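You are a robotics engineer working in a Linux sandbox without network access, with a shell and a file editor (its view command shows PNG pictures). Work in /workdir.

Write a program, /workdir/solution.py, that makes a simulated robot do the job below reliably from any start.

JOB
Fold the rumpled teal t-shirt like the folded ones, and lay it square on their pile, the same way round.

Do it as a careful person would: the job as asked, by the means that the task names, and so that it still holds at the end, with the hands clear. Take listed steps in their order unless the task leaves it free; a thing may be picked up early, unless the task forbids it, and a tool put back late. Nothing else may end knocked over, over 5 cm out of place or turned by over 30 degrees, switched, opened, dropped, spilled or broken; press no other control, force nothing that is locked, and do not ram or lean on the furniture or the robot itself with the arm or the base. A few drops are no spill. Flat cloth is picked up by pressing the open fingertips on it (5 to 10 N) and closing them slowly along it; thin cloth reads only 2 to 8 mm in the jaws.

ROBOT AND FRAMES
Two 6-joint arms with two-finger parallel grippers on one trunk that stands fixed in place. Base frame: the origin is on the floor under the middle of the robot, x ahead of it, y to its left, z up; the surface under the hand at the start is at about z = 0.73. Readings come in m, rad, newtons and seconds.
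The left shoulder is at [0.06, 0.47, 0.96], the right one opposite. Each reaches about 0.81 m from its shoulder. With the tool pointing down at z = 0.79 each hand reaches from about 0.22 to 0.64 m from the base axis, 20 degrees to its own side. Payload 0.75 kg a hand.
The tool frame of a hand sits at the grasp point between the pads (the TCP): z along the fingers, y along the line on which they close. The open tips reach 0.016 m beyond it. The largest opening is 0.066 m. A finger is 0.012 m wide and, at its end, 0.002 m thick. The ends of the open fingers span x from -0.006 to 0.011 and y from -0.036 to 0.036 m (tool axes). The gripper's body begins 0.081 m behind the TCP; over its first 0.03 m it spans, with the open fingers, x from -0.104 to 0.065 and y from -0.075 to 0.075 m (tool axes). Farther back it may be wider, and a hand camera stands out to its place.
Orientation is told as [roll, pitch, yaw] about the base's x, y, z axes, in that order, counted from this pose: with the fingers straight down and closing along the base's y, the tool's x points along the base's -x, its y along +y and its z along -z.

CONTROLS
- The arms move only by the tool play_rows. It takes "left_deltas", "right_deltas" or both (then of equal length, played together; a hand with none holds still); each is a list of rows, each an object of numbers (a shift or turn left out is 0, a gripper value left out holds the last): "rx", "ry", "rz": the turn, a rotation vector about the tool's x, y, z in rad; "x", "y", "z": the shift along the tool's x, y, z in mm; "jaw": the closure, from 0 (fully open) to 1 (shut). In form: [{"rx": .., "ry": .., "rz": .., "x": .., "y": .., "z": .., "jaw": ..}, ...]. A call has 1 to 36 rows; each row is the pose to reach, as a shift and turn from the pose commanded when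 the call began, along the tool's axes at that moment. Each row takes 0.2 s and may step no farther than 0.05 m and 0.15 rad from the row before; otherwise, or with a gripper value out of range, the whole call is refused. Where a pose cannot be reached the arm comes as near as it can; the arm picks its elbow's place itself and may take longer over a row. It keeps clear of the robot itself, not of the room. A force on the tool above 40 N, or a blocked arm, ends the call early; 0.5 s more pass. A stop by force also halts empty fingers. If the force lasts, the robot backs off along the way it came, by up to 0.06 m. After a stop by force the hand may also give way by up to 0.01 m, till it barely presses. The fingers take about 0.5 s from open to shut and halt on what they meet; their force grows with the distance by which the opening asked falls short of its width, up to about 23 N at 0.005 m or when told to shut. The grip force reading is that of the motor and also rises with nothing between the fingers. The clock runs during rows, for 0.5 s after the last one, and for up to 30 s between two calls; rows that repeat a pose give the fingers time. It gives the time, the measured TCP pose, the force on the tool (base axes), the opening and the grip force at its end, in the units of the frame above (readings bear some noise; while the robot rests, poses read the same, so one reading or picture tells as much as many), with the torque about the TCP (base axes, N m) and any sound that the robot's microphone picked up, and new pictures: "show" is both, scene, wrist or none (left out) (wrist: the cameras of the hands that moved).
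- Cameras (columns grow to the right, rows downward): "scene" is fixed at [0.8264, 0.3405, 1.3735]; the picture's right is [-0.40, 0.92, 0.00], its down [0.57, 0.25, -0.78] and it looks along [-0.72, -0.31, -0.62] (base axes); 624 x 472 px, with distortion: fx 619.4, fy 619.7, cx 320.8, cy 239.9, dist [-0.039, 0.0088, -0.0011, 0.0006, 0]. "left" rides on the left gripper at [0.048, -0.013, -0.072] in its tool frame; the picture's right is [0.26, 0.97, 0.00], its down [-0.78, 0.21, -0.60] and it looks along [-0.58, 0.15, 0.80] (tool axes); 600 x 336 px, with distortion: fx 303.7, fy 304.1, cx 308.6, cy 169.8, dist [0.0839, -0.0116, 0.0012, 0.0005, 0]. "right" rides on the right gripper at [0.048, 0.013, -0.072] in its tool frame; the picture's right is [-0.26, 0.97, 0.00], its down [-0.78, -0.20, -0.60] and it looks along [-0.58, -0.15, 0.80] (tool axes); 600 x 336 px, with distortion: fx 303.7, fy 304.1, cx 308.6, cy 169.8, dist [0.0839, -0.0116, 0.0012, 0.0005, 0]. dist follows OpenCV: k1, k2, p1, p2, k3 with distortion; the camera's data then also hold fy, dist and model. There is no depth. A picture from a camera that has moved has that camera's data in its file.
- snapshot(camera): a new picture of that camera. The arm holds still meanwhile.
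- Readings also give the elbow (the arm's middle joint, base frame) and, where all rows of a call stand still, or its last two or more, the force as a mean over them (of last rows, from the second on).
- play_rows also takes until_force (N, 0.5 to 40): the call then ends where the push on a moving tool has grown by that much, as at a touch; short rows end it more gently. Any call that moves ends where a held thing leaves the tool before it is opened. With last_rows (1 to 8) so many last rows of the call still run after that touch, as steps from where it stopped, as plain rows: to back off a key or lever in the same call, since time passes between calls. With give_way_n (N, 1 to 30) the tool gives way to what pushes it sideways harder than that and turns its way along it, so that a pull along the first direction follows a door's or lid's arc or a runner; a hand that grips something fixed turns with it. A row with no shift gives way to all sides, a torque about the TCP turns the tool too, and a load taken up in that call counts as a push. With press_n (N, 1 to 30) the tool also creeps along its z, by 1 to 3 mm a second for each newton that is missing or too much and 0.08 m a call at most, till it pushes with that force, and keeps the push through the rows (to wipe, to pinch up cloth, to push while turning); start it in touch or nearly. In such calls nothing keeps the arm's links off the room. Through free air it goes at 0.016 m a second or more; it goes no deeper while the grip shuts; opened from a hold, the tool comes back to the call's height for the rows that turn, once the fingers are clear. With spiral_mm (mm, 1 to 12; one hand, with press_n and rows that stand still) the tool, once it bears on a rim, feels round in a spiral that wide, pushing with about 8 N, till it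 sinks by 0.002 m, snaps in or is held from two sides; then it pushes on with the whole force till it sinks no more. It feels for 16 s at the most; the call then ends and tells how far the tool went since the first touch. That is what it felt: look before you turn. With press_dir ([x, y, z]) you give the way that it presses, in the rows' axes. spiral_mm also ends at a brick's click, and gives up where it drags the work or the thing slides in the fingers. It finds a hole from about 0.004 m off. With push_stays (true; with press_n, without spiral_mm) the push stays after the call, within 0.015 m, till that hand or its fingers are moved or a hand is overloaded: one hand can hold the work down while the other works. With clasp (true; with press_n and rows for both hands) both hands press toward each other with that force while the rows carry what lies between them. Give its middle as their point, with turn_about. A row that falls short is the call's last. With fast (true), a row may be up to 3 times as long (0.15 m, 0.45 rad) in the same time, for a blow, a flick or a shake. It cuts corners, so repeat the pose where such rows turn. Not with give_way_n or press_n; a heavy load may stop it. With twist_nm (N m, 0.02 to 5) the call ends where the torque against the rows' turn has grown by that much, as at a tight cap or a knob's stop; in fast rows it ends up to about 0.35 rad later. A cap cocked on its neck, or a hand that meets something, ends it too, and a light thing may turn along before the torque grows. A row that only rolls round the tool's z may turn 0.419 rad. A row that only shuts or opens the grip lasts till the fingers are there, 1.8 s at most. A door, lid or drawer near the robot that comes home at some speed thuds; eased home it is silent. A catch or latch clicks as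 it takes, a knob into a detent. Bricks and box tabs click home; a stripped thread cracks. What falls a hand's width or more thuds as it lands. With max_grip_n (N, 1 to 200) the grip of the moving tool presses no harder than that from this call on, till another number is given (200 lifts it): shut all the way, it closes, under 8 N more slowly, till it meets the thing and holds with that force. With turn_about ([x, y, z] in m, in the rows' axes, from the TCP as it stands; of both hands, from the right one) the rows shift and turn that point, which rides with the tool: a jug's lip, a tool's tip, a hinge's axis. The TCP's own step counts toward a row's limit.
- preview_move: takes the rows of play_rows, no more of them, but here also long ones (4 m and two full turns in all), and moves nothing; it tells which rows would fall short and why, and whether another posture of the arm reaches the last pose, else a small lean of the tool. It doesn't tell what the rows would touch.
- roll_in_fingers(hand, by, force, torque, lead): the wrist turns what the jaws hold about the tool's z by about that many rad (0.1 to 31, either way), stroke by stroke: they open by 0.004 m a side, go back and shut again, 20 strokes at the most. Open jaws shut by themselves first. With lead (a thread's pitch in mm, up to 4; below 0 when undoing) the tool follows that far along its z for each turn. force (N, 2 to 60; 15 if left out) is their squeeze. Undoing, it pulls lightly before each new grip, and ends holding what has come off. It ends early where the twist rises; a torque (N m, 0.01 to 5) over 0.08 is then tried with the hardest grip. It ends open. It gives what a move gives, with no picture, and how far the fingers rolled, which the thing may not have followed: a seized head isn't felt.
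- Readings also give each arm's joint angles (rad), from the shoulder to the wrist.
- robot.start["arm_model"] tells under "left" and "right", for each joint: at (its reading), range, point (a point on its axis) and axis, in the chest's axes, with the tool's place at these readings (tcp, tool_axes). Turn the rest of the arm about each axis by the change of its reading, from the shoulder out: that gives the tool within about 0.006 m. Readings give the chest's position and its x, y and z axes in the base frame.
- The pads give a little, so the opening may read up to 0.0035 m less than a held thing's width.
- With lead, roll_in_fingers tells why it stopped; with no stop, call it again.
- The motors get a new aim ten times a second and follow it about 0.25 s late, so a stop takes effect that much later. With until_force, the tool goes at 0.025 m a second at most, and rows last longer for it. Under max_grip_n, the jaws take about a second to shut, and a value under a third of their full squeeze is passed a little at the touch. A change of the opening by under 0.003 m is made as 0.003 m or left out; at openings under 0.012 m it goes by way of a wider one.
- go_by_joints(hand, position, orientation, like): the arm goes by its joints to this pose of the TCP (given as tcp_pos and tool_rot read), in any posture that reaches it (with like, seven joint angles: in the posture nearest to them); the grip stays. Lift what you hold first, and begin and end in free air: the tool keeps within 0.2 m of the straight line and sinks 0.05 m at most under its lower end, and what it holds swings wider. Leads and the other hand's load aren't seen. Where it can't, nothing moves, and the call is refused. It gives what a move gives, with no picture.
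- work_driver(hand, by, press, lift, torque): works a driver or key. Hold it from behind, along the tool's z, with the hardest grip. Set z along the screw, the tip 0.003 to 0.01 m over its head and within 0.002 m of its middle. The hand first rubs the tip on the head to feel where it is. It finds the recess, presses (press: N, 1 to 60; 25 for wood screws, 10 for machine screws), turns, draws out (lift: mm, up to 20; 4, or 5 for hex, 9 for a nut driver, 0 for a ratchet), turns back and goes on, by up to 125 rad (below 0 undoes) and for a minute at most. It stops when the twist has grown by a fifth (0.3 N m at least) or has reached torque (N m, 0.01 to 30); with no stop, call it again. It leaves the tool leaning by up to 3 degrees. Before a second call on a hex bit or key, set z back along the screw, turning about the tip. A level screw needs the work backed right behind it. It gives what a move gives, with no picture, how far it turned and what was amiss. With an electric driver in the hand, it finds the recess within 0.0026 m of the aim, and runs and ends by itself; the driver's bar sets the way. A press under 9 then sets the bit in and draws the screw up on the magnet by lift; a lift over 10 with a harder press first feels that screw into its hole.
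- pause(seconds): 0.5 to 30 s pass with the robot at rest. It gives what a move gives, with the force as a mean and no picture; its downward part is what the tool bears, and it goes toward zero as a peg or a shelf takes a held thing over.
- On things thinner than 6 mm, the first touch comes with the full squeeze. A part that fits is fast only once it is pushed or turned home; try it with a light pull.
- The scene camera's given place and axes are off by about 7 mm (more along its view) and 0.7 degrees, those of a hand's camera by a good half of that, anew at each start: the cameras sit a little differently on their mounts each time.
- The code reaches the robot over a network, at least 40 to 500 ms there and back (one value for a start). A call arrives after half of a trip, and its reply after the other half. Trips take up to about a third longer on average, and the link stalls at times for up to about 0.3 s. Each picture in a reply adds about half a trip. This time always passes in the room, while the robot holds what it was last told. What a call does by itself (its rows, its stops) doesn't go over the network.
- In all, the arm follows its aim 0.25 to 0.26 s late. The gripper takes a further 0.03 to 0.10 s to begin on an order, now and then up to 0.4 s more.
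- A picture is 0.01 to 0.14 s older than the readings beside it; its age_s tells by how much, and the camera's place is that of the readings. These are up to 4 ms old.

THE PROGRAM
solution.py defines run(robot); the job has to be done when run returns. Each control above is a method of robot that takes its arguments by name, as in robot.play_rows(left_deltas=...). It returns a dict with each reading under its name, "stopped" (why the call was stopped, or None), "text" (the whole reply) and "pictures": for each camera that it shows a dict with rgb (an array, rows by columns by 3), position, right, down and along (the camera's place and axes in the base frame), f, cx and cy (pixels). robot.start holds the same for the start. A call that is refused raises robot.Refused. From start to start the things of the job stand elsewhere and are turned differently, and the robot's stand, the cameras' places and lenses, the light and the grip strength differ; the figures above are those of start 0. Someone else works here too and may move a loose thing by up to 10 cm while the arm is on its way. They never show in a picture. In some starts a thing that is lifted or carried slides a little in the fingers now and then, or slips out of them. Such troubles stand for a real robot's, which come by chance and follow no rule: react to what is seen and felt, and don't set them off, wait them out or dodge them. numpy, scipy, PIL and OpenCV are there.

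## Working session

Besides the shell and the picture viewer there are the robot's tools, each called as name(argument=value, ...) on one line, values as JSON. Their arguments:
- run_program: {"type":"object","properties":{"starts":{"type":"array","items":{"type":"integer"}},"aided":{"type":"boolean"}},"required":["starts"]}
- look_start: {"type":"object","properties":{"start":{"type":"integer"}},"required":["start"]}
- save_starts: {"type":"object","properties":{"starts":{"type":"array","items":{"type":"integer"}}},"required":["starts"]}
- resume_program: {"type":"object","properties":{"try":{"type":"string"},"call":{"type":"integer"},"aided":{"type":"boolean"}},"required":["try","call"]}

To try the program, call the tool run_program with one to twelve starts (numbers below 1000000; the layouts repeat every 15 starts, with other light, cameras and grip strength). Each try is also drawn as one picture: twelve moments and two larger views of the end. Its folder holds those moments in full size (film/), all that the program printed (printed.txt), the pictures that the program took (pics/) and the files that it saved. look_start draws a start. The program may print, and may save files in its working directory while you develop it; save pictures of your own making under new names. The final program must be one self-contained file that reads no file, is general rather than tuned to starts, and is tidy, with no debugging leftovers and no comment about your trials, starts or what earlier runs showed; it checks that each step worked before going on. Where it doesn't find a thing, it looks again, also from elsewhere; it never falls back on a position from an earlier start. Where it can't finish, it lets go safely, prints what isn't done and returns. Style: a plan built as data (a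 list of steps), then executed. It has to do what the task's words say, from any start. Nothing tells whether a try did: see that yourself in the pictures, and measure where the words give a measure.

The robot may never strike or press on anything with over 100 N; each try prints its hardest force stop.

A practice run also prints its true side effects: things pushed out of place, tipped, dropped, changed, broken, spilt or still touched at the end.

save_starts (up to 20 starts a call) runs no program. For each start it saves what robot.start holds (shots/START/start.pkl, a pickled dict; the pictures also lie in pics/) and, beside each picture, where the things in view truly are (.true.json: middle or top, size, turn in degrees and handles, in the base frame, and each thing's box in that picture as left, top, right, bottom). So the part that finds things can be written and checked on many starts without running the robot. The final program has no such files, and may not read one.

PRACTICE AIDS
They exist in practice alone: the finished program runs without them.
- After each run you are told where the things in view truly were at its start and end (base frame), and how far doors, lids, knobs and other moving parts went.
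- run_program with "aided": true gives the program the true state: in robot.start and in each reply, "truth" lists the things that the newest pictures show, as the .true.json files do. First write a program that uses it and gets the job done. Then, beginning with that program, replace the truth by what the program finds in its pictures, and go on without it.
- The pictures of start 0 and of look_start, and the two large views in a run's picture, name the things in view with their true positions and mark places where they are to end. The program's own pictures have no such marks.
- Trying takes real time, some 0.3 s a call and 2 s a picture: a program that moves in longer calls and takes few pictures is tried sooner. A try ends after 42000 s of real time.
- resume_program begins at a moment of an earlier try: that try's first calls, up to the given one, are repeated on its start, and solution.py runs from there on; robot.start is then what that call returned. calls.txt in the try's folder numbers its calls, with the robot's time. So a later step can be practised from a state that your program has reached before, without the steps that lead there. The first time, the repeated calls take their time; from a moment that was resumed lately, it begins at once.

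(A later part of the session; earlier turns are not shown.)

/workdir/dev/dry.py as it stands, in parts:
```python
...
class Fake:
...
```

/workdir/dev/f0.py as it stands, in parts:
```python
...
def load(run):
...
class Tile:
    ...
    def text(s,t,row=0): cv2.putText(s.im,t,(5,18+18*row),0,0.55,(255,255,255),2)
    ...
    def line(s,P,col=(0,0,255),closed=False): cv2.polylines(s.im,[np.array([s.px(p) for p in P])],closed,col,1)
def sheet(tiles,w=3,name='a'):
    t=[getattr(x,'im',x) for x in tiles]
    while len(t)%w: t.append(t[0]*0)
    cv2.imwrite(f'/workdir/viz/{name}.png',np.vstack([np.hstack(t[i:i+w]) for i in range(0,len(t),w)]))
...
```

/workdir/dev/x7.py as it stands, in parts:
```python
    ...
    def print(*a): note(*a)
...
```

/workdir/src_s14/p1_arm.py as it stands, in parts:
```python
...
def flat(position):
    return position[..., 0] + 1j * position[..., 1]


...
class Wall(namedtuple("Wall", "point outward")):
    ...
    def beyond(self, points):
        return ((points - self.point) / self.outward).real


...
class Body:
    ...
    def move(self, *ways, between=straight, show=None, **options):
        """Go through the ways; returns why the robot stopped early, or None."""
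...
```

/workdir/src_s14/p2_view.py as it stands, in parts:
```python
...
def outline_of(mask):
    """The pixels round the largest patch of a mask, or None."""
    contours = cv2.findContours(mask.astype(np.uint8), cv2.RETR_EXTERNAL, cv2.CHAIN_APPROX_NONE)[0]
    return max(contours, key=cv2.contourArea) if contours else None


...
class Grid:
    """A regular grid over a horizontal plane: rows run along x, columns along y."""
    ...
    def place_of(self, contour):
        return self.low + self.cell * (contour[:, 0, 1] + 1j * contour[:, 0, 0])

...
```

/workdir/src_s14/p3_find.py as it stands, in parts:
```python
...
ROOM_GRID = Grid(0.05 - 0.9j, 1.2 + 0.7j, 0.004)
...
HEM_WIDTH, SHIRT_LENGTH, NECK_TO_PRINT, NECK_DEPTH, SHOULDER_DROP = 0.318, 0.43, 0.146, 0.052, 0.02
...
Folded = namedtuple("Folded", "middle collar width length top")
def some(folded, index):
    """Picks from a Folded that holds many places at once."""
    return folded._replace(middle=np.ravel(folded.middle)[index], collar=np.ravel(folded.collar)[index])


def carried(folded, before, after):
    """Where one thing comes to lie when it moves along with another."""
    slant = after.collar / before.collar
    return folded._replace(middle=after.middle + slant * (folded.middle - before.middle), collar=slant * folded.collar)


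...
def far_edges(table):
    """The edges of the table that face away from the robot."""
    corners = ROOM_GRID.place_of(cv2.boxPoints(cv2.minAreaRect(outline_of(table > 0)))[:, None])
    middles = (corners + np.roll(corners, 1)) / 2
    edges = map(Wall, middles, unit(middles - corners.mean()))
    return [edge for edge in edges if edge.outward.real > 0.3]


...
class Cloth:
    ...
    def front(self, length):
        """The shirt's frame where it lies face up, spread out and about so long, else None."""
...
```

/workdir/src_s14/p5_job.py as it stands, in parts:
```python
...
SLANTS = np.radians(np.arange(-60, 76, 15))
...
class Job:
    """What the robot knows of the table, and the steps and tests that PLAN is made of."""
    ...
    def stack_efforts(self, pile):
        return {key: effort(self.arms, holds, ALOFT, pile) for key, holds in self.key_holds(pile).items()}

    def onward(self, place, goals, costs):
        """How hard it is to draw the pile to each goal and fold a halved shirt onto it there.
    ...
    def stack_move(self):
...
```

```bash
cd /workdir; cat > dev/q13.py <<'E'
exec(open('/workdir/dev/f0.py').read())
sys.path.insert(0,'/workdir/dev'); from dry import Fake
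def unpack(d): c=_Cloth.__new__(_Cloth); c.__dict__.update(d); return c
class Got(Exception): pass
def make(s):
    S=pickle.load(open('/workdir/viz/st_%s.pkl'%s,'rb')); job=Job(Fake(globals(),pickle.load(open('/workdir/shots/1/start.pkl','rb'))))
    job.table=S['table']; job.home=Folded(*S['home']); job.board_home=Folded(*S['bh']); job.pile=Folded(*S['pile']); job.board=carried(job.board_home,job.home,job.pile)
    for a in job.arms: a.walls=far_edges(job.table)
    def pinch(move,*a): job.got=move; raise Got
    job.pinch=pinch
    return job,S
def grab(f):
    try: f()
    except Got: return f.__self__.got
def twists(move):
    out=''
    for arm in move.poses[0]:
        X=np.array([(lambda x:[(flat(x)/h.line).real,(flat(x)/h.line).imag,x[2]])(st[arm].axes[:,0]) for h,st in zip(move.holds,move.poses)])
        X*=np.sign(X[0,0]); yaw=np.degrees(np.arctan2(X[:,1],X[:,0])); tilt=np.degrees(np.arcsin(X[:,2]))
        lean=[(flat(st[arm].axes[:,2])/h.line).imag for h,st in zip(move.holds,move.poses)]
        out+=' | %s yaw %3.0f hang %3.0f end %3.0f,%3.0f tilt %3.0f %3.0f %3.0f lean %5.2f'%(arm.name[0],yaw[0],yaw[move.hang]-yaw[0],yaw[-2]-yaw[0],yaw[-1]-yaw[0],tilt[0],tilt[move.hang]-tilt[0],tilt[-1]-tilt[0],lean[-1])
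    return '%4.1f'%move.effort+out
ALL=[f[-7:-4] for f in sorted(glob.glob('/workdir/viz/st_*.pkl'))]
if __name__=='__main__':
  A,B=[],[]
  for s in sys.argv[1:] or ALL:
    job,S=make(s); job.cloth=unpack(S['half']); job.half=job.cloth.front(SHIRT_LENGTH/2+0.01)
    m=job.stack_move(); A.append('%s %2d '%(s,int(s)%15)+twists(m))
    job.loose=-np.sign(((m.holds[-1].middle-job.pile.middle)/job.pile.collar).imag); job.cloth=unpack(S['stacked']); job.on_pile=True
    B.append('%s %2d '%(s,int(s)%15)+twists(grab(job.tuck)))
  print('\n'.join(A+['']+B))
E
time python dev/q13.py
```

```text
200  5  1.0 | l yaw  -0 hang -34 end  -0, 17 tilt -34   9   9 lean  0.43 | r yaw  -0 hang   9 end  -0, -0 tilt   9  -0   0 lean -0.15
201  6  1.2 | l yaw  -0 hang -34 end   9, 26 tilt -34   9   9 lean  0.48 | r yaw  -0 hang   9 end  -0, -0 tilt   9   0   0 lean -0.30
202  7  1.4 | l yaw  -9 hang -34 end -17,-17 tilt -34  34   9 lean -0.35 | r yaw  -0 hang   9 end  -0, -0 tilt   9   0   0 lean -0.30
203  8  3.4 | l yaw -26 hang -17 end  -0, 17 tilt -34   9  -9 lean  0.39 | r yaw -17 hang  17 end   9,  9 tilt   9   9   9 lean -0.59
204  9  0.9 | l yaw  -0 hang -34 end   0, 17 tilt -34   9   9 lean  0.43 | r yaw  -0 hang   9 end   0,  0 tilt   9  -0  -0 lean -0.30
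205 10  4.8 | l yaw -17 hang -26 end   9, 26 tilt -34  17  -0 lean  0.49 | r yaw -26 hang   9 end   9,  9 tilt   9   9   9 lean -0.49
206 11  2.7 | l yaw -26 hang -26 end   0, 26 tilt -34  26   0 lean  0.56 | r yaw  -9 hang   9 end   9,  9 tilt   9   0  -0 lean -0.56
207 12  1.6 | l yaw  -9 hang -17 end   9, 17 tilt -34   0   0 lean  0.61 | r yaw  -0 hang   9 end   0,  0 tilt   9   0   0 lean -0.43
208 13  3.0 | l yaw -26 hang -26 end  -0, 17 tilt -34  17  -9 lean  0.39 | r yaw  -9 hang   9 end   9,  9 tilt   9  -0  -0 lean -0.56
209 14  2.4 | l yaw   9 hang -34 end  17, 34 tilt -34  -9  26 lean  0.58 | r yaw   0 hang   9 end  -0, -0 tilt   9   0   0 lean -0.43
210  0  4.0 | l yaw   9 hang   9 end -17,-26 tilt -26 -17  -9 lean -0.53 | r yaw   9 hang  -0 end   9, 17 tilt  26   0  -9 lean -0.52
211  1  3.4 | l yaw -26 hang -17 end   0,  9 tilt -34   9  -9 lean  0.47 | r yaw -17 hang  26 end   9,  9 tilt  26   0   0 lean -0.35
212  2  1.2 | l yaw  -9 hang -26 end   0, 17 tilt -34  26   9 lean  0.37 | r yaw  -0 hang  -0 end  -0,  0 tilt   9   0   0 lean -0.15
213  3  0.9 | l yaw  -0 hang -34 end   0,  9 tilt -34   9   0 lean  0.35 | r yaw  -0 hang   9 end  -0, -0 tilt   9   0   0 lean -0.15
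214  4 10.4 | l yaw -26 hang  -9 end  -9,-26 tilt -26  17  -9 lean  0.61 | r yaw -26 hang  26 end   9,  9 tilt  17   9   9 lean -0.53
220 10  1.9 | l yaw  -9 hang -34 end  -0, 17 tilt -34  17   0 lean  0.35 | r yaw  -0 hang  26 end   9,  9 tilt  34 -17  -0 lean -0.21
225  0  3.4 | l yaw   9 hang  26 end -17,  0 tilt -34   0 -17 lean -0.26 | r yaw  -0 hang  -9 end   9, 17 tilt  26   0  -9 lean -0.59
229  4  8.2 | l yaw -17 hang  -9 end   0,-34 tilt -26   9   0 lean  0.43 | r yaw -26 hang  26 end   9,  9 tilt  17   9   9 lean -0.53
232  7  1.0 | l yaw  -9 hang -34 end -17,-17 tilt -34  17   9 lean -0.22 | r yaw  -0 hang   9 end  -0, -0 tilt   9   0   0 lean -0.30
235 10 10.7 | l yaw -26 hang -17 end  26, 34 tilt -34   9  -9 lean  0.60 | r yaw -17 hang  17 end   9,  9 tilt   9   9   9 lean -0.59
239 14  1.2 | l yaw  -0 hang -43 end  -0, 17 tilt -26  17   0 lean  0.30 | r yaw  -0 hang  -0 end  -0, -0 tilt   9   0   0 lean -0.15
240  0  6.2 | l yaw -17 hang  26 end  -9,-17 tilt  -9 -34  -0 lean -0.50 | r yaw  26 hang   0 end  17,  9 tilt  34   0 -34 lean -0.56
246  6  1.0 | l yaw   0 hang -34 end  -0, 17 tilt -34   9  -0 lean  0.27 | r yaw   0 hang   9 end  -0, -0 tilt   9   0   0 lean -0.43
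253 13  3.6 | l yaw -26 hang  -9 end   0, 26 tilt -34   0  -9 lean  0.56 | r yaw -17 hang  17 end   9,  9 tilt   9   9   9 lean -0.59

200  5  0.4 | l yaw  -0 hang  17 end   9,  9 tilt -26   0  -0 lean  0.37 | r yaw  -0 hang   0 end   0,  0 tilt   9   0   0 lean  0.30
201  6  0.5 | l yaw  -0 hang  26 end  17, 17 tilt -34   9   9 lean  0.43 | r yaw  -0 hang   0 end   0,  0 tilt   9   0   0 lean  0.15
202  7  1.0 | l yaw   9 hang  26 end   9, 26 tilt -34   9   0 lean  0.20 | r yaw  -0 hang   0 end   0,  0 tilt   9   0   0 lean -0.00
203  8  0.7 | l yaw  -0 hang  26 end  17, 17 tilt -34   9   9 lean  0.43 | r yaw  -0 hang   0 end   0,  0 tilt   9   0   0 lean -0.15
204  9  0.5 | l yaw   0 hang  26 end  17, 17 tilt -34   9   9 lean  0.43 | r yaw  -0 hang  -0 end  -0, -0 tilt   9   0   0 lean  0.30
205 10  0.4 | l yaw  -0 hang  17 end   9,  9 tilt -26   0  -0 lean  0.37 | r yaw  -0 hang   0 end   0,  0 tilt   9   0   0 lean  0.15
206 11  0.4 | l yaw  -0 hang  17 end   9,  9 tilt -26   9  -0 lean  0.37 | r yaw  -0 hang  -0 end  -0, -0 tilt   9   0   0 lean  0.15
207 12  0.5 | l yaw  -0 hang  17 end  17, 17 tilt -34   9   9 lean  0.43 | r yaw  -0 hang   0 end   0,  0 tilt   9   0   0 lean  0.15
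208 13  0.6 | l yaw  -0 hang  26 end  17, 17 tilt -34   9   9 lean  0.43 | r yaw  -0 hang  -0 end  -0,  0 tilt   9   0   0 lean -0.00
209 14  0.6 | l yaw  -0 hang  26 end  17, 17 tilt -34   9   9 lean  0.43 | r yaw  -0 hang   0 end   0,  0 tilt   9   0   0 lean  0.15
210  0  0.8 | l yaw   9 hang -34 end -17,-17 tilt -34   9   0 lean -0.35 | r yaw  -0 hang   0 end   0,  0 tilt   9   0   0 lean -0.30
211  1  0.4 | l yaw  -0 hang  17 end   9,  9 tilt -26   0  -0 lean  0.37 | r yaw  -0 hang  -0 end   0,  0 tilt   9   0   0 lean -0.00
212  2  0.4 | l yaw   0 hang  17 end  17, 17 tilt -26  -0  -0 lean  0.30 | r yaw   0 hang  -0 end  -0, -0 tilt   9   0   0 lean  0.30
213  3  0.4 | l yaw  -0 hang  17 end   9,  9 tilt -26   0   0 lean  0.23 | r yaw  -0 hang  -0 end  -0, -0 tilt   9   0   0 lean  0.30
214  4  8.3 | l yaw  -0 hang  -0 end  -0,  0 tilt  -0  -9  -0 lean  0.15 | r yaw  -9 hang  -0 end   0,  0 tilt   9   0   0 lean -0.17
220 10  0.6 | l yaw  -0 hang  17 end  17, 17 tilt -34   9   9 lean  0.43 | r yaw  -0 hang   0 end   0,  0 tilt   9   0   0 lean -0.00
225  0  0.8 | l yaw   9 hang -26 end -17,-17 tilt -34   0   0 lean -0.35 | r yaw  -0 hang  -0 end  -0, -0 tilt   9   0   0 lean -0.30
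229  4  5.0 | l yaw -34 hang   9 end   0,  0 tilt -26  -9   0 lean  0.37 | r yaw  -0 hang   0 end   0,  0 tilt   9   0   0 lean -0.15
232  7  0.6 | l yaw   0 hang   9 end   9, 17 tilt -34   0  -0 lean  0.27 | r yaw   0 hang  -0 end  -0, -0 tilt   9   0   0 lean  0.00
235 10  0.8 | l yaw  -0 hang  26 end   9,  9 tilt -34   9  -0 lean  0.21 | r yaw  -0 hang   0 end   0,  0 tilt   9   0   0 lean -0.30
239 14  1.3 | l yaw   9 hang  26 end   9, 17 tilt -34   9  -0 lean  0.03 | r yaw  -0 hang  -0 end  -0, -0 tilt   9   0   0 lean  0.43
240  0  0.5 | l yaw  -0 hang -26 end -17,-17 tilt -34   9   9 lean -0.43 | r yaw  -0 hang   0 end   0,  0 tilt   9   0   0 lean -0.30
246  6  0.6 | l yaw  -0 hang  26 end  17, 17 tilt -34   9   9 lean  0.43 | r yaw  -0 hang  -0 end   0, -0 tilt   9   0   0 lean -0.00
253 13  0.6 | l yaw  -0 hang  26 end  17, 17 tilt -34   9   9 lean  0.43 | r yaw  -0 hang  -0 end  -0, -0 tilt   9   0   0 lean -0.00
real	0m27.318s
user	0m49.287s
sys	0m0.801s
```

```bash
cd /workdir; cat > dev/q14.py <<'E'
exec(open('/workdir/dev/q13.py').read().split("if __name__")[0])
def f(p): return '%.3f,%.3f %4.0f'%(p.middle.real,p.middle.imag,np.degrees(np.angle(p.collar)))
T=[]
for s in sys.argv[1:]:
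    job,S=make(s); job.cloth=unpack(S['half']); job.half=job.cloth.front(SHIRT_LENGTH/2+0.01); at_=job.pile
    goals,costs=job.stations; e=job.onward(job.half.place,goals,costs); now=job.onward(job.half.place,job.pile,job.stack_efforts(job.pile))
    print(s,'home',f(job.home),'now',f(job.pile),np.round(now,1),'stack eff',{k:round(float(v),1) for k,v in job.stack_efforts(job.pile).items()},'clear %.3f'%beyond(job.board,job.cloth.outline).min())
    c=np.min(list(costs.values()),0)
    for k in np.argsort(e)[:3]: print('    best',f(some(goals,k)),'%.1f'%e[k],'stack eff %.1f'%c[k])
    for row in range(len(SLANTS)):
        k=row*20+c[row*20:row*20+20].argmin(); print('       row',f(some(goals,k)),'%.1f'%c[k],'dist %.2f'%abs(goals.middle[k]-job.home.middle),'onward %.0f'%e[k])
    print('    ',twists(job.stack_move())); job.pile=some(goals,e.argmin()); print('    ',twists(job.stack_move()))
    im=np.full((500,500,3),255,np.uint8); t=Tile.__new__(Tile); t.g=Grid(0.1-0.6j,1.1+0.4j,0.002); t.n=500; t.im=im; t.text(s)
    t.line(ROOM_GRID.place_of(outline_of(job.table>0)),(0,0,0),True); t.line(job.cloth.outline,(128,128,0),True); t.line(unpack(S['flat']).outline,(200,200,200),True)
    for p,col in ((job.home,(0,0,0)),(at_,(0,0,255)),(job.pile,(0,200,0))): t.line(box(p),col,True); t.line([p.middle,p.middle+0.1*p.collar],col)
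    T.append(t)
sheet(T,3,os.environ.get('OUT','a'))
E
(OUT=a python dev/q14.py 214 229 232 > /tmp/a.txt 2>&1 & OUT=b python dev/q14.py 210 205 235 > /tmp/b.txt 2>&1; wait); cat /tmp/a.txt /tmp/b.txt;  python -c "
import cv2,numpy as np
cv2.imwrite('/workdir/viz/a.png',np.vstack([cv2.imread('/workdir/viz/a.png'),cv2.imread('/workdir/viz/b.png')]))"
```

```text
214 home 0.795,-0.355   46 now 0.365,-0.105    2 [10.5] stack eff {(1, 1): 594.8, (1, -1): 153.0, (-1, 1): 138.5, (-1, -1): 9.2} clear 0.023
    best 0.330,-0.060    1 50.7 stack eff 9.4
    best 0.430,-0.100  -14 75.6 stack eff 12.3
    best 0.410,-0.080  -14 76.0 stack eff 2.8
       row 0.430,-0.060  -14 1.7 dist 0.47 onward 155
       row 0.350,-0.020    1 3.4 dist 0.56 onward 190
       row 0.430,0.060   16 1.8 dist 0.55 onward 743
       row 0.450,0.060   31 0.6 dist 0.54 onward 750
       row 0.450,0.020   46 0.7 dist 0.51 onward 671
       row 0.430,-0.060   61 1.6 dist 0.47 onward 452
       row 0.450,-0.080   76 0.7 dist 0.44 onward 459
       row 0.470,-0.120   91 0.6 dist 0.40 onward 426
       row 0.510,-0.120  106 1.0 dist 0.37 onward 427
       row 0.530,-0.080  121 0.8 dist 0.38 onward 445
     10.4 | l yaw -26 hang  -9 end  -9,-26 tilt -26  17  -9 lean  0.61 | r yaw -26 hang  26 end   9,  9 tilt  17   9   9 lean -0.53
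     24.5 | l yaw  -0 hang  -9 end   9, 52 tilt -26  -0  34 lean  0.30 | r yaw -26 hang  26 end   9,  9 tilt  17   9   9 lean -0.53
229 home 0.795,-0.357   46 now 0.375,-0.112  -16 [7.8] stack eff {(1, 1): 734.3, (1, -1): 38.0, (-1, 1): 375.7, (-1, -1): 6.7} clear 0.036
    best 0.330,-0.060    1 61.2 stack eff 10.7
    best 0.430,-0.100  -14 75.8 stack eff 11.8
    best 0.410,-0.080  -14 79.3 stack eff 2.6
       row 0.430,-0.060  -14 1.6 dist 0.47 onward 166
       row 0.350,-0.020    1 3.4 dist 0.56 onward 214
       row 0.430,0.060   16 2.0 dist 0.55 onward 729
       row 0.450,0.060   31 0.7 dist 0.54 onward 708
       row 0.450,0.020   46 0.7 dist 0.51 onward 682
       row 0.410,-0.080   60 1.6 dist 0.47 onward 331
       row 0.450,-0.080   76 0.9 dist 0.44 onward 487
       row 0.470,-0.120   90 0.6 dist 0.40 onward 435
       row 0.510,-0.120  106 0.9 dist 0.37 onward 436
       row 0.530,-0.080  121 0.9 dist 0.38 onward 462
      8.2 | l yaw -17 hang  -9 end   0,-34 tilt -26   9   0 lean  0.43 | r yaw -26 hang  26 end   9,  9 tilt  17   9   9 lean -0.53
     19.4 | l yaw  -0 hang  -9 end  -9, 43 tilt -26  -0  26 lean  0.22 | r yaw -26 hang  34 end   9,  9 tilt  17   9   9 lean -0.53
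232 home 0.777,-0.381   46 now 0.449,-0.183  117 [10.3] stack eff {(1, 1): 1.3, (1, -1): 3041.0, (-1, 1): 0.8, (-1, -1): 2921.6} clear 0.023
    best 0.470,-0.180  106 12.4 stack eff 1.1
    best 0.490,-0.180  106 13.1 stack eff 2.9
    best 0.450,-0.180  122 14.1 stack eff 1.4
       row 0.430,-0.060  -13 1.6 dist 0.47 onward 443
       row 0.350,-0.020    2 3.4 dist 0.56 onward 346
       row 0.370,0.000   16 1.9 dist 0.56 onward 290
       row 0.450,0.060   32 0.6 dist 0.55 onward 276
       row 0.450,0.020   46 0.7 dist 0.52 onward 258
       row 0.430,-0.060   62 1.6 dist 0.47 onward 222
       row 0.450,-0.080   76 0.6 dist 0.44 onward 186
       row 0.470,-0.120   92 0.6 dist 0.40 onward 98
       row 0.510,-0.120  106 0.9 dist 0.37 onward 61
       row 0.510,-0.100  122 0.8 dist 0.39 onward 107
      1.0 | l yaw  -9 hang -34 end -17,-17 tilt -34  17   9 lean -0.22 | r yaw  -0 hang   9 end  -0, -0 tilt   9   0   0 lean -0.30
      1.1 | l yaw  -9 hang -34 end -17,-17 tilt -34  26   9 lean -0.35 | r yaw  -0 hang   9 end   0,  0 tilt   9   0   0 lean -0.15
210 home 0.765,-0.240   50 now 0.567,-0.136  112 [6.6] stack eff {(1, 1): 145.0, (1, -1): 3620.8, (-1, 1): 4.2, (-1, -1): 3032.8} clear 0.041
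    best 0.550,-0.140  110 7.0 stack eff 3.8
    best 0.550,-0.140  125 12.1 stack eff 8.5
    best 0.570,-0.120  125 13.3 stack eff 8.0
       row 0.330,0.080  -10 3.4 dist 0.54 onward 403
       row 0.410,0.060    5 3.0 dist 0.46 onward 336
       row 0.430,0.060   20 0.9 dist 0.45 onward 296
       row 0.450,0.060   35 0.8 dist 0.44 onward 351
       row 0.470,0.040   50 0.7 dist 0.41 onward 343
       row 0.450,-0.040   65 1.2 dist 0.37 onward 284
       row 0.470,-0.060   79 0.7 dist 0.35 onward 226
       row 0.510,-0.080   94 0.7 dist 0.30 onward 141
       row 0.530,-0.060  110 0.8 dist 0.30 onward 169
       row 0.510,-0.080  125 0.7 dist 0.30 onward 128
      4.0 | l yaw   9 hang   9 end -17,-26 tilt -26 -17  -9 lean -0.53 | r yaw   9 hang  -0 end   9, 17 tilt  26   0  -9 lean -0.52
      2.9 | l yaw   9 hang  34 end -17,-17 tilt -26   9 -17 lean -0.34 | r yaw   9 hang  -9 end   9, 17 tilt  26   0  -9 lean -0.40
205 home 0.477,-0.411   -3 now 0.408,-0.214  -46 [2.6] stack eff {(1, 1): 2860.7, (1, -1): 46.7, (-1, 1): 2779.8, (-1, -1): 2.3} clear 0.023
    best 0.410,-0.200  -48 1.5 stack eff 1.0
    best 0.430,-0.200  -48 1.8 stack eff 1.0
    best 0.410,-0.180  -48 1.9 stack eff 0.9
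       row 0.430,-0.140  -63 0.5 dist 0.27 onward 33
       row 0.430,-0.140  -48 0.7 dist 0.27 onward 18
       row 0.410,-0.140  -33 0.8 dist 0.28 onward 35
       row 0.430,-0.040  -18 1.0 dist 0.37 onward 320
       row 0.410,-0.040   -3 3.5 dist 0.38 onward 355
       row 0.430,0.080   12 1.8 dist 0.49 onward 435
       row 0.450,0.060   27 0.8 dist 0.47 onward 491
       row 0.450,0.020   42 0.9 dist 0.43 onward 554
       row 0.430,-0.020   57 1.2 dist 0.39 onward 491
       row 0.430,-0.080   72 0.6 dist 0.33 onward 367
      4.8 | l yaw -17 hang -26 end   9, 26 tilt -34  17  -0 lean  0.49 | r yaw -26 hang   9 end   9,  9 tilt   9   9   9 lean -0.49
      4.7 | l yaw -17 hang -17 end  -0,  9 tilt -26   0  -9 lean  0.51 | r yaw -34 hang   9 end   9,  9 tilt   9  17  17 lean -0.56
235 home 0.474,-0.413   -3 now 0.444,-0.190  -21 [12.9] stack eff {(1, 1): 2153.0, (1, -1): 160.2, (-1, 1): 1518.2, (-1, -1): 12.4} clear 0.022
    best 0.410,-0.200  -48 2.5 stack eff 0.9
    best 0.430,-0.180  -32 2.7 stack eff 1.7
    best 0.430,-0.200  -48 2.9 stack eff 1.1
       row 0.430,-0.140  -62 0.5 dist 0.28 onward 20
       row 0.430,-0.160  -48 0.8 dist 0.26 onward 18
       row 0.410,-0.160  -32 0.9 dist 0.26 onward 4
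       row 0.430,-0.040  -18 1.1 dist 0.38 onward 327
       row 0.410,-0.040   -3 4.4 dist 0.38 onward 329
       row 0.430,0.080   12 1.8 dist 0.50 onward 491
       row 0.430,0.040   27 1.1 dist 0.46 onward 540
       row 0.450,0.020   42 1.0 dist 0.43 onward 514
       row 0.430,-0.040   57 1.4 dist 0.38 onward 546
       row 0.390,-0.100   72 0.6 dist 0.32 onward 333
     10.7 | l yaw -26 hang -17 end  26, 34 tilt -34   9  -9 lean  0.60 | r yaw -17 hang  17 end   9,  9 tilt   9   9   9 lean -0.59
      3.6 | l yaw -26 hang -26 end  -0, 26 tilt -34  26   0 lean  0.43 | r yaw -17 hang   9 end   9,  9 tilt   9   9   9 lean -0.59
```

View /workdir/viz/a.png

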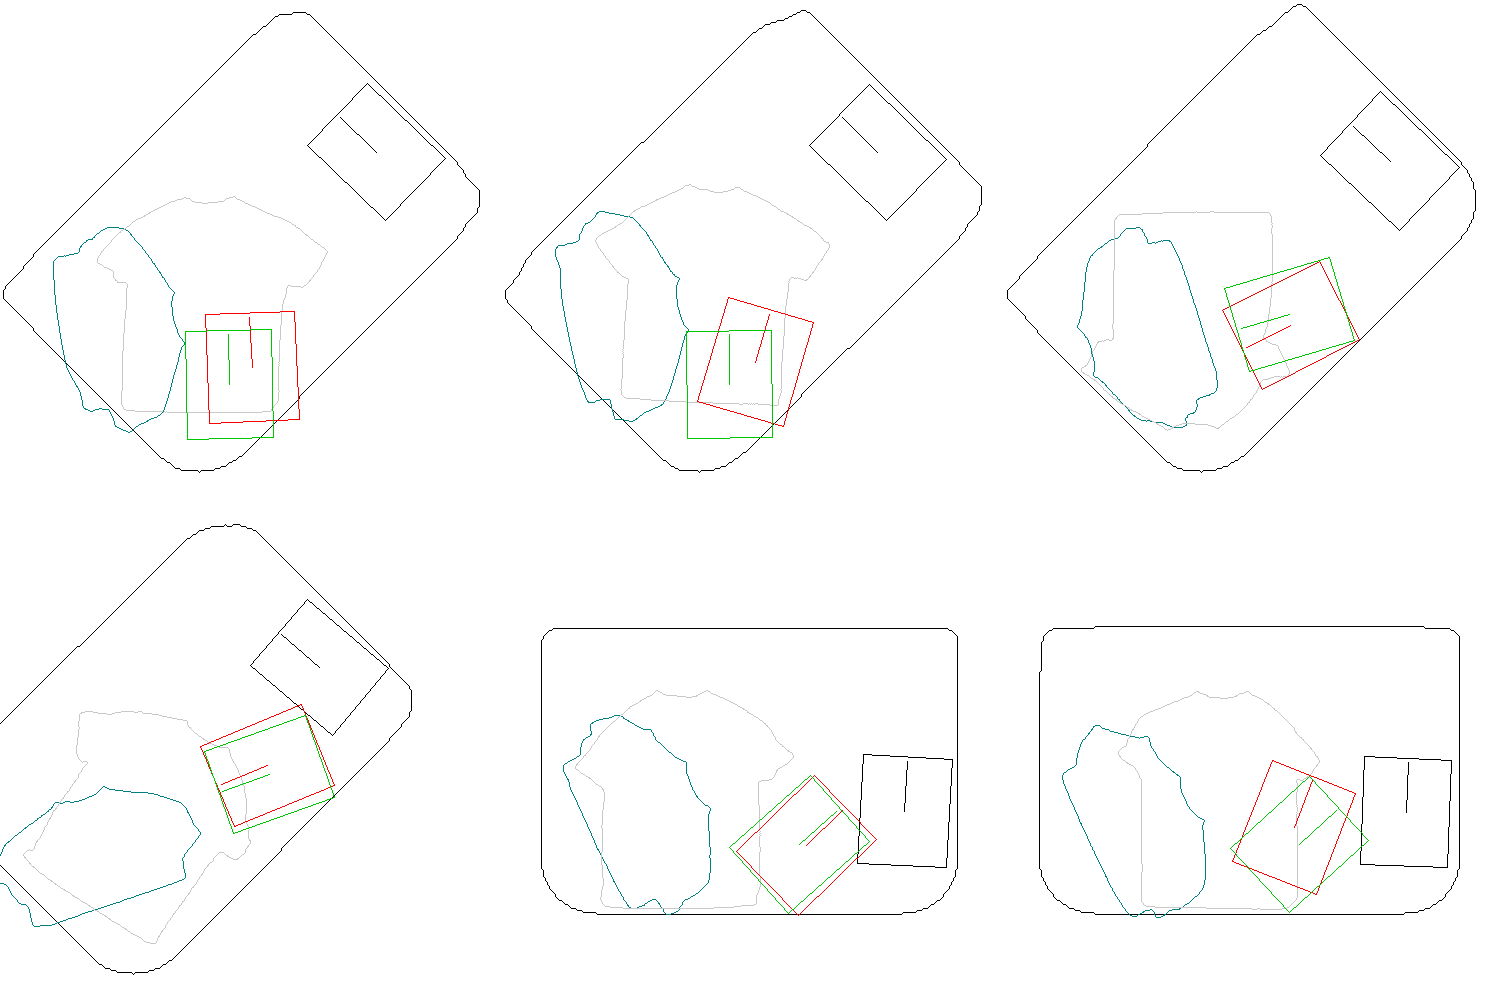

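```bash
cd /workdir; (SL="np.arange(-105,76,15)" OUT=a python dev/g1.py 109 105 > /tmp/a.txt 2>&1 & SL="np.arange(-90,76,15)" OUT=b python dev/g1.py 109 112 > /tmp/b.txt 2>&1; wait); cat /tmp/a.txt /tmp/b.txt | grep -v "^   BAD" | cut -c1-600;  python -c "
import cv2,numpy as np
cv2.imwrite('/workdir/viz/a.png',np.vstack([cv2.imread('/workdir/viz/a.png')[:,:760],cv2.imread('/workdir/viz/b.png')[:,:760]]))"
```

```text
rim 3s 105 eff 2.6  3.2+5 (3s)  3.0+4 (3s)  2.0+0 (5s)  2.5+10 (22s)
     <1790 0.54,-0.14 110> [Dr2 0.63,-0.21 50] <624 0.54,-0.14 110> [Pr1 0.73,-0.23 81] <805 0.54,-0.14 110> [Dr4 0.60,-0.19 107] <80 0.54,-0.14 110> [Dr1 0.54,-0.15 110] clear 0.034  2.7+1 (1s)  2.1+0 (1s)  38.5+2 (2s)   BAD row left 0 [ 0.584 -0.044  0.808] [-0.78  1.22  0.52  0.04  0.65 -0.06] 0.598

     <12 0.76,-0.23 50> [Pr1 0.63,-0.15 89] <12 0.76,-0.23 50> [Pr3 0.75,-0.22 81] <12 0.76,-0.23 50> [Dr1 0.65,-0.19 52] <12 0.76,-0.23 50> [Pr4 0.76,-0.23 51] home True 0.010  bad 15 t 375 mem 426
rim 2s 109 eff 1.0  1.4+7 (3s)  0.8+7 (3s)  2.0+0 (4s)  1.2+14 (22s)
     <3440 0.44,-0.16 -44> [Dr1 0.64,-0.37 41] <2056 0.44,-0.16 -44> [Dr1 0.54,-0.29 17] <630 0.44,-0.16 -44> [Dr1 0.45,-0.19 -1] <51 0.44,-0.16 -44> [Dl1 0.49,-0.19 -7] <77 0.44,-0.16 -44> [Pr2 0.52,-0.27 -2] <258 0.44,-0.16 -44> [Dr1 0.45,-0.19 -9] <27 0.44,-0.16 -44> [Pr1 0.52,-0.23 -28] <74 0.44,-0.16 -44> [Pr3 0.45,-0.17 -50] clear 0.024  6.7+1 (1s)  0.5+0 (0s)  0.9+1 (1s)
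     <12 0.80,-0.35 46> [Pr1 0.55,-0.27 -33] <12 0.80,-0.35 46> [Pr1 0.65,-0.31 -6] <12 0.80,-0.35 46> [Pr2 0.76,-0.28 22] <12 0.80,-0.35 46> [Dr2 0.71,-0.30 28] <12 0.80,-0.35 46> [Pr1 0.80,-0.35 51] home True 0.005  bad 0 t 459 mem 449
rim 3s 109 eff 1.0  1.4+7 (3s)  0.8+7 (3s)  2.0+0 (5s)  1.2+14 (20s)
     <3440 0.44,-0.16 -44> [Dr1 0.64,-0.37 41] <2056 0.44,-0.16 -44> [Dr1 0.54,-0.29 17] <630 0.44,-0.16 -44> [Dr1 0.45,-0.19 -1] <51 0.44,-0.16 -44> [Dl1 0.49,-0.19 -7] <77 0.44,-0.16 -44> [Pr2 0.52,-0.27 -2] <258 0.44,-0.16 -44> [Dr1 0.45,-0.19 -9] <27 0.44,-0.16 -44> [Pr1 0.52,-0.23 -28] <74 0.44,-0.16 -44> [Pr3 0.45,-0.17 -50] clear 0.024  6.7+1 (1s)  0.5+0 (1s)  0.9+1 (2s)
     <12 0.80,-0.35 46> [Pr1 0.55,-0.27 -33] <12 0.80,-0.35 46> [Pr1 0.65,-0.31 -6] <12 0.80,-0.35 46> [Pr2 0.76,-0.28 22] <12 0.80,-0.35 46> [Dr2 0.71,-0.30 28] <12 0.80,-0.35 46> [Pr1 0.80,-0.35 51] home True 0.005  bad 0 t 459 mem 406
rim 3s 112 eff 5.3  5.9+8 (3s)  0.8+7 (3s)  1.6+0 (5s)  1.8+13 (19s)
     <3361 0.44,-0.16 -42> [Dr1 0.63,-0.34 30] <1862 0.44,-0.16 -42> [Dr1 0.50,-0.26 13] <356 0.44,-0.16 -42> [Dr1 0.47,-0.20 -1] <66 0.46,-0.18 -42> [Pr3 0.48,-0.24 -3] <152 0.44,-0.16 -42> [Dr1 0.46,-0.20 -9] <44 0.44,-0.16 -42> [Pr1 0.52,-0.23 -29] <79 0.44,-0.16 -42> [Pr1 0.53,-0.24 -33] <98 0.44,-0.16 -42> [Pr2 0.45,-0.18 -50] clear 0.020  11.5+1 (1s)  0.5+0 (0s)  1.0+1 (1s)
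     <12 0.77,-0.37 48> [Pr2 0.54,-0.22 -24] <12 0.77,-0.37 48> [Pr2 0.64,-0.24 4] <12 0.77,-0.37 48> [Pr2 0.68,-0.32 30] <12 0.77,-0.37 48> [Pr1 0.77,-0.37 45] home True 0.004  bad 0 t 436 mem 429
```

View /workdir/viz/a.png

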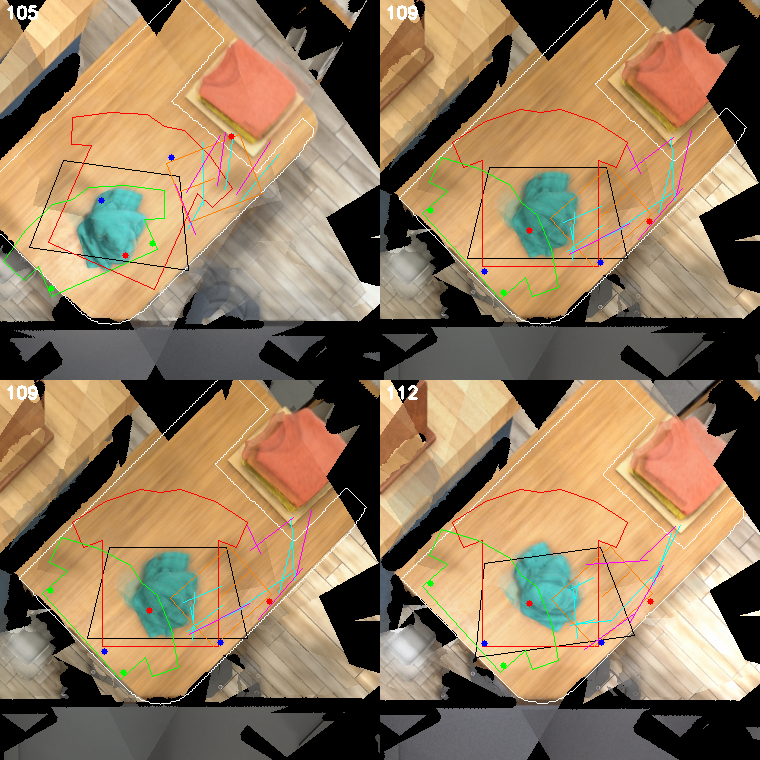

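```bash
cd /workdir; (SL="np.arange(-90,76,15)" OUT=a python dev/g13.py 109 > /tmp/a.txt 2>&1 & SL="np.arange(-90,76,15)" OUT=b python dev/g13.py 112 > /tmp/b.txt 2>&1; wait); cat /tmp/a.txt /tmp/b.txt | cut -c1-230
```

```text
rim 3s 109 eff 1.0  1.4+7 (3s)  0.8+7 (3s)  2.0+0 (5s)  1.2+14 (22s)
      0.51,0.00 z0.730 line   90 span 0.292 | l along  0.00 across -0.00 yaw    0 yz  0.00 d 0.557 [-0.6  1.   1.   0.   1.1  1. ] | r along -0.00 across -0.00 yaw   -0 yz  0.00 d 0.557 [ 0.6  1.   1.  -0.   1.1 -1. ]
      0.51,0.00 z0.790 line   90 span 0.292 | l along  0.00 across -0.00 yaw    0 yz  0.00 d 0.559 [-0.6  0.9  1.   0.   1.3  1. ] | r along -0.00 across -0.00 yaw   -0 yz  0.00 d 0.559 [ 0.6  0.9  1.  -0.   1.3 -1. ]
      0.51,0.01 z0.877 line   74 span 0.295 | l along  0.00 across -0.15 yaw    0 yz  0.15 d 0.573 [-0.6  0.8  0.9  0.   1.3  1.2] | r along -0.00 across -0.15 yaw    0 yz -0.15 d 0.530 [ 0.7  0.6  1.2 -0.1  1.2 -0.5]
      0.51,0.01 z0.938 line   58 span 0.298 | l along  0.00 across -0.43 yaw    0 yz  0.43 d 0.558 [-0.6  0.7  1.  -0.   1.   1.6] | r along -0.00 across -0.30 yaw    0 yz -0.30 d 0.538 [ 0.9  0.6  1.2 -0.3  1.4 -0.1]
      0.51,0.02 z0.985 line   42 span 0.301 | l along -0.00 across -0.68 yaw    0 yz  0.68 d 0.553 [-0.5  0.6  1.  -0.3  0.8  2.1] | r along -0.00 across -0.43 yaw    0 yz -0.43 d 0.580 [ 1.   0.7  0.8 -0.4  1.8  0.2]
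      0.37,0.18 z0.780 line   42 span 0.301 | l along  0.15 across  0.15 yaw   -1 yz -0.15 d 0.483 [-0.5  0.7  1.5  0.2  1.1  1.8] | r along -0.00 across  0.43 yaw    0 yz  0.43 d 0.544 [1.1 0.9 1.1 0.5 1.  0.1]
      0.35,0.20 z0.755 line   42 span 0.301 | l along  0.14 across  0.30 yaw   -3 yz -0.29 d 0.484 [-0.5  0.7  1.5  0.3  1.2  1.7] | r along -0.08 across  0.56 yaw   -9 yz  0.56 d 0.563 [ 1.1  1.   1.   0.7  1.1 -0.1]

     <3440 0.44,-0.16 -44> [Dr1 0.64,-0.37 41] <2056 0.44,-0.16 -44> [Dr1 0.54,-0.29 17] <630 0.44,-0.16 -44> [Dr1 0.45,-0.19 -1] <51 0.44,-0.16 -44> [Dl1 0.49,-0.19 -7] <77 0.44,-0.16 -44> [Pr2 0.52,-0.27 -2] <258 0.44,-0.16 -44>
      0.35,0.09 z0.730 line  132 span 0.165 | l along -0.13 across  0.07 yaw   26 yz  0.00 d 0.367 [-0.9  0.5  2.  -0.1  0.5 -2.6] | r along  0.12 across -0.08 yaw   34 yz  0.00 d 0.585 [0.9 1.1 0.7 0.1 1.2 2.3]
      0.35,0.09 z0.980 line  132 span 0.165 | l along -0.13 across  0.07 yaw   26 yz  0.00 d 0.435 [-0.9  0.   1.7 -0.1  1.2 -2.7] | r along  0.13 across -0.39 yaw   31 yz  0.28 d 0.564 [0.9 0.6 0.9 0.  1.2 2.3]
      0.43,0.04 z0.980 line  131 span 0.168 | l along -0.13 across  0.07 yaw   26 yz  0.00 d 0.510 [-0.8  0.3  1.3 -0.1  1.3 -2.7] | r along  0.07 across -0.40 yaw   40 yz  0.28 d 0.576 [0.8 0.7 0.8 0.  1.2 2.3]
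      0.51,-0.00 z1.014 line  131 span 0.171 | l along -0.26 across -0.20 yaw   23 yz -0.29 d 0.574 [-0.9  0.6  0.8  0.2  1.5 -2.7] | r along  0.16 across -0.56 yaw   38 yz  0.39 d 0.576 [0.6 0.7 0.8 0.3 1.1 2. ]
      0.59,-0.05 z1.078 line  130 span 0.174 | l along -0.50 across -0.84 yaw   87 yz -0.93 d 0.581 [-1.1  0.8  0.8  1.3  1.2 -2.8] | r along  0.10 across -0.85 yaw   53 yz  0.65 d 0.559 [0.4 0.6 1.  0.5 0.7 1.6]
      0.48,-0.14 z0.933 line  130 span 0.174 | l along -0.49 across -0.14 yaw   35 yz -0.42 d 0.579 [-1.1  0.8  0.8  0.3  1.1 -2.7] | r along  0.16 across -0.56 yaw   38 yz  0.39 d 0.464 [0.4 0.4 1.6 0.5 0.7 1.5]
      0.41,-0.21 z0.833 line  130 span 0.174 | l along -0.36 across  0.57 yaw   32 yz  0.36 d 0.580 [-1.   1.   0.8 -0.7  1.  -2.5] | r along  0.16 across -0.56 yaw   38 yz  0.39 d 0.350 [0.3 0.3 2.1 1.  0.5 0.8]
      0.38,-0.23 z0.805 line  130 span 0.174 | l along -0.43 across  0.44 yaw   27 yz  0.24 d 0.574 [-1.1  1.   0.9 -0.5  0.8 -2.7] | r along  0.16 across -0.29 yaw   37 yz  0.14 d 0.367 [0.3 0.3 2.  0.5 0.6 1.4]
  0.5+0 (0s)
      0.48,-0.13 z0.783 line  132 span 0.153 | l along -0.43 across  0.00 yaw    0 yz  0.00 d 0.558 [-1.   0.9  1.   0.1  0.8 -0.2] | r along  0.15 across -0.00 yaw   -0 yz  0.00 d 0.557 [0.5 0.9 1.  0.2 1.3 1.3]
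      0.48,-0.13 z0.843 line  132 span 0.153 | l along -0.43 across  0.00 yaw    0 yz  0.00 d 0.563 [-1.   0.9  1.   0.1  0.9 -0.2] | r along  0.15 across -0.00 yaw   -0 yz  0.00 d 0.564 [0.5 0.8 0.9 0.1 1.4 1.3]
      0.46,-0.14 z0.872 line  132 span 0.156 | l along -0.46 across  0.23 yaw   -1 yz -0.27 d 0.558 [-1.   0.8  1.  -0.2  0.8 -0.1] | r along  0.15 across  0.15 yaw   -1 yz -0.15 d 0.576 [0.5 0.8 0.8 0.1 1.6 1.3]
      0.44,-0.16 z0.910 line  132 span 0.159 | l along -0.46 across  0.23 yaw   -1 yz -0.27 d 0.568 [-1.   0.8  0.9 -0.2  0.9 -0.2] | r along  0.15 across  0.15 yaw   -1 yz -0.15 d 0.561 [0.5 0.7 1.  0.1 1.7 1.3]
      0.42,-0.18 z0.938 line  132 span 0.162 | l along -0.45 across  0.37 yaw    3 yz -0.39 d 0.572 [-1.   0.8  0.9 -0.4  1.  -0.1] | r along  0.14 across  0.30 yaw   -3 yz -0.29 d 0.573 [0.5 0.7 0.9 0.1 1.9 1.3]
      0.42,-0.18 z0.938 line  132 span 0.162 | l along -0.45 across  0.37 yaw    3 yz -0.39 d 0.572 [-1.   0.8  0.9 -0.4  1.  -0.1] | r along  0.14 across  0.30 yaw   -3 yz -0.29 d 0.573 [0.5 0.7 0.9 0.1 1.9 1.3]
      0.47,-0.13 z0.833 line  132 span 0.162 | l along -0.45 across  0.37 yaw    3 yz -0.39 d 0.546 [-0.9  0.8  1.1 -0.5  0.8  0.2] | r along  0.15 across -0.00 yaw    0 yz  0.00 d 0.554 [0.5 0.8 1.  0.1 1.3 1.3]
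      0.50,-0.11 z0.805 line  132 span 0.162 | l along -0.45 across  0.37 yaw    3 yz -0.39 d 0.545 [-0.8  0.9  1.1 -0.6  0.8  0.4] | r along  0.15 across -0.15 yaw    1 yz  0.15 d 0.558 [0.5 0.9 1.  0.2 1.2 1.3]
rim 3s 112 eff 5.3  5.9+8 (3s)  0.8+7 (4s)  1.6+0 (5s)  1.8+13 (22s)
      0.51,0.00 z0.730 line   90 span 0.292 | l along  0.15 across -0.00 yaw    0 yz  0.00 d 0.576 [-0.7  1.1  0.8  0.1  1.3 -2.3] | r along -0.00 across  0.00 yaw    0 yz  0.00 d 0.556 [ 0.6  1.   1.  -0.   1.1 -0.9]
      0.51,0.00 z0.790 line   90 span 0.292 | l along  0.15 across -0.00 yaw    0 yz  0.00 d 0.577 [-0.7  1.   0.8  0.1  1.4 -2.3] | r along -0.00 across  0.00 yaw    0 yz  0.00 d 0.558 [ 0.6  0.9  1.  -0.   1.2 -0.9]
      0.52,0.01 z0.877 line   74 span 0.295 | l along  0.14 across -0.30 yaw    3 yz -0.29 d 0.556 [-0.7  0.8  1.   0.3  1.2 -2. ] | r along -0.00 across -0.15 yaw   -0 yz -0.15 d 0.534 [ 0.7  0.6  1.2 -0.1  1.2 -0.5]
      0.52,0.01 z0.938 line   58 span 0.298 | l along  0.13 across -0.43 yaw    4 yz -0.43 d 0.568 [-0.6  0.7  0.9  0.2  1.1 -1.6] | r along -0.00 across -0.30 yaw    0 yz -0.30 d 0.545 [ 0.9  0.6  1.1 -0.3  1.4 -0.1]
      0.53,0.02 z0.985 line   42 span 0.301 | l along  0.21 across -0.66 yaw   -1 yz -0.67 d 0.559 [-0.5  0.7  1.   0.   0.7 -1.4] | r along  0.13 across -0.43 yaw    4 yz -0.43 d 0.563 [ 1.   0.6  1.  -0.5  1.6  0.3]
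      0.39,0.18 z0.780 line   42 span 0.301 | l along  0.58 across -0.21 yaw    1 yz -0.24 d 0.400 [-0.6  0.6  1.9  1.1  0.6 -2.4] | r along -0.00 across  0.15 yaw    0 yz  0.15 d 0.576 [1.1 1.  0.8 0.1 1.3 0.4]
      0.37,0.20 z0.755 line   42 span 0.301 | l along  0.57 across -0.06 yaw   -4 yz -0.12 d 0.402 [-0.6  0.6  1.9  1.   0.7 -2.3] | r along -0.00 across  0.43 yaw    0 yz  0.43 d 0.564 [1.1 1.  0.9 0.5 1.1 0.1]

     <3361 0.44,-0.16 -42> [Dr1 0.63,-0.34 30] <1862 0.44,-0.16 -42> [Dr1 0.50,-0.26 13] <356 0.44,-0.16 -42> [Dr1 0.47,-0.20 -1] <66 0.46,-0.18 -42> [Pr3 0.48,-0.24 -3] <152 0.44,-0.16 -42> [Dr1 0.46,-0.20 -9] <44 0.44,-0.16 -42>
      0.37,0.09 z0.730 line  132 span 0.165 | l along -0.13 across  0.07 yaw   26 yz  0.00 d 0.380 [-0.9  0.5  2.  -0.1  0.5 -2.6] | r along  0.24 across -0.17 yaw   34 yz  0.00 d 0.577 [0.9 1.1 0.8 0.3 1.  2.2]
      0.37,0.09 z0.980 line  132 span 0.165 | l along -0.13 across  0.07 yaw   26 yz  0.00 d 0.445 [-0.9  0.1  1.7 -0.1  1.2 -2.7] | r along  0.27 across -0.37 yaw   38 yz  0.13 d 0.574 [0.9 0.7 0.8 0.2 1.2 2.3]
      0.45,0.04 z0.980 line  131 span 0.168 | l along -0.13 across  0.07 yaw   26 yz  0.00 d 0.518 [-0.8  0.4  1.3 -0.1  1.4 -2.6] | r along  0.25 across -0.45 yaw   33 yz  0.27 d 0.571 [0.7 0.7 0.9 0.3 1.1 2. ]
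      0.52,-0.01 z1.014 line  131 span 0.171 | l along -0.26 across -0.20 yaw   23 yz -0.29 d 0.579 [-0.9  0.6  0.8  0.2  1.5 -2.7] | r along  0.27 across -0.61 yaw   41 yz  0.36 d 0.569 [0.5 0.6 0.9 0.5 1.  1.9]
      0.59,-0.05 z1.078 line  130 span 0.174 | l along -0.56 across -0.75 yaw   80 yz -0.89 d 0.577 [-1.   0.7  0.8  1.2  1.2 -2.6] | r along  0.23 across -0.83 yaw   44 yz  0.65 d 0.570 [0.4 0.6 0.9 0.7 0.8 1.4]
      0.48,-0.14 z0.933 line  130 span 0.174 | l along -0.51 across -0.01 yaw   27 yz -0.27 d 0.573 [-1.   0.8  0.9  0.1  1.  -2.8] | r along  0.25 across -0.45 yaw   33 yz  0.27 d 0.494 [0.3 0.4 1.4 0.5 1.  1.5]
      0.41,-0.21 z0.833 line  130 span 0.174 | l along -0.43 across  0.44 yaw   27 yz  0.24 d 0.570 [-1.   1.   0.9 -0.5  0.8 -2.6] | r along  0.25 across -0.45 yaw   33 yz  0.27 d 0.381 [0.2 0.3 2.  0.8 0.6 1. ]
      0.38,-0.23 z0.805 line  130 span 0.174 | l along -0.43 across  0.44 yaw   27 yz  0.24 d 0.575 [-1.1  1.   0.8 -0.5  0.8 -2.7] | r along  0.25 across -0.45 yaw   33 yz  0.27 d 0.342 [0.2 0.3 2.1 0.9 0.6 0.8]
  0.5+0 (0s)
      0.48,-0.13 z0.783 line  132 span 0.155 | l along -0.43 across  0.00 yaw    0 yz  0.00 d 0.559 [-1.   1.   1.   0.1  0.8 -0.2] | r along  0.15 across -0.00 yaw   -0 yz  0.00 d 0.555 [0.5 0.9 1.  0.2 1.3 1.3]
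      0.48,-0.13 z0.843 line  132 span 0.155 | l along -0.43 across  0.00 yaw    0 yz  0.00 d 0.564 [-1.   0.9  0.9  0.1  0.9 -0.2] | r along  0.15 across -0.00 yaw   -0 yz  0.00 d 0.562 [0.5 0.8 1.  0.1 1.4 1.3]
      0.46,-0.15 z0.872 line  132 span 0.158 | l along -0.46 across  0.23 yaw   -1 yz -0.27 d 0.559 [-1.   0.8  1.  -0.2  0.9 -0.1] | r along  0.15 across  0.15 yaw   -1 yz -0.15 d 0.574 [0.5 0.8 0.9 0.1 1.6 1.3]
      0.44,-0.16 z0.910 line  132 span 0.161 | l along -0.46 across  0.23 yaw   -1 yz -0.27 d 0.570 [-1.   0.8  0.9 -0.2  1.  -0.2] | r along  0.15 across  0.15 yaw   -1 yz -0.15 d 0.559 [0.5 0.7 1.  0.1 1.6 1.3]
      0.42,-0.18 z0.938 line  132 span 0.164 | l along -0.45 across  0.37 yaw    3 yz -0.39 d 0.573 [-1.   0.8  0.9 -0.4  1.  -0.1] | r along  0.14 across  0.30 yaw   -3 yz -0.29 d 0.571 [0.5 0.7 0.9 0.1 1.9 1.3]
      0.42,-0.18 z0.938 line  132 span 0.164 | l along -0.45 across  0.37 yaw    3 yz -0.39 d 0.573 [-1.   0.8  0.9 -0.4  1.  -0.1] | r along  0.14 across  0.30 yaw   -3 yz -0.29 d 0.571 [0.5 0.7 0.9 0.1 1.9 1.3]
      0.47,-0.14 z0.833 line  132 span 0.164 | l along -0.45 across  0.37 yaw    3 yz -0.39 d 0.548 [-0.9  0.8  1.1 -0.5  0.8  0.2] | r along  0.15 across -0.00 yaw   -0 yz  0.00 d 0.552 [0.5 0.8 1.  0.1 1.3 1.3]
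      0.50,-0.11 z0.805 line  132 span 0.164 | l along -0.45 across  0.37 yaw    3 yz -0.39 d 0.546 [-0.8  0.9  1.1 -0.6  0.8  0.3] | r along  0.15 across -0.15 yaw    1 yz  0.15 d 0.556 [0.5 0.9 1.  0.2 1.2 1.3]
```

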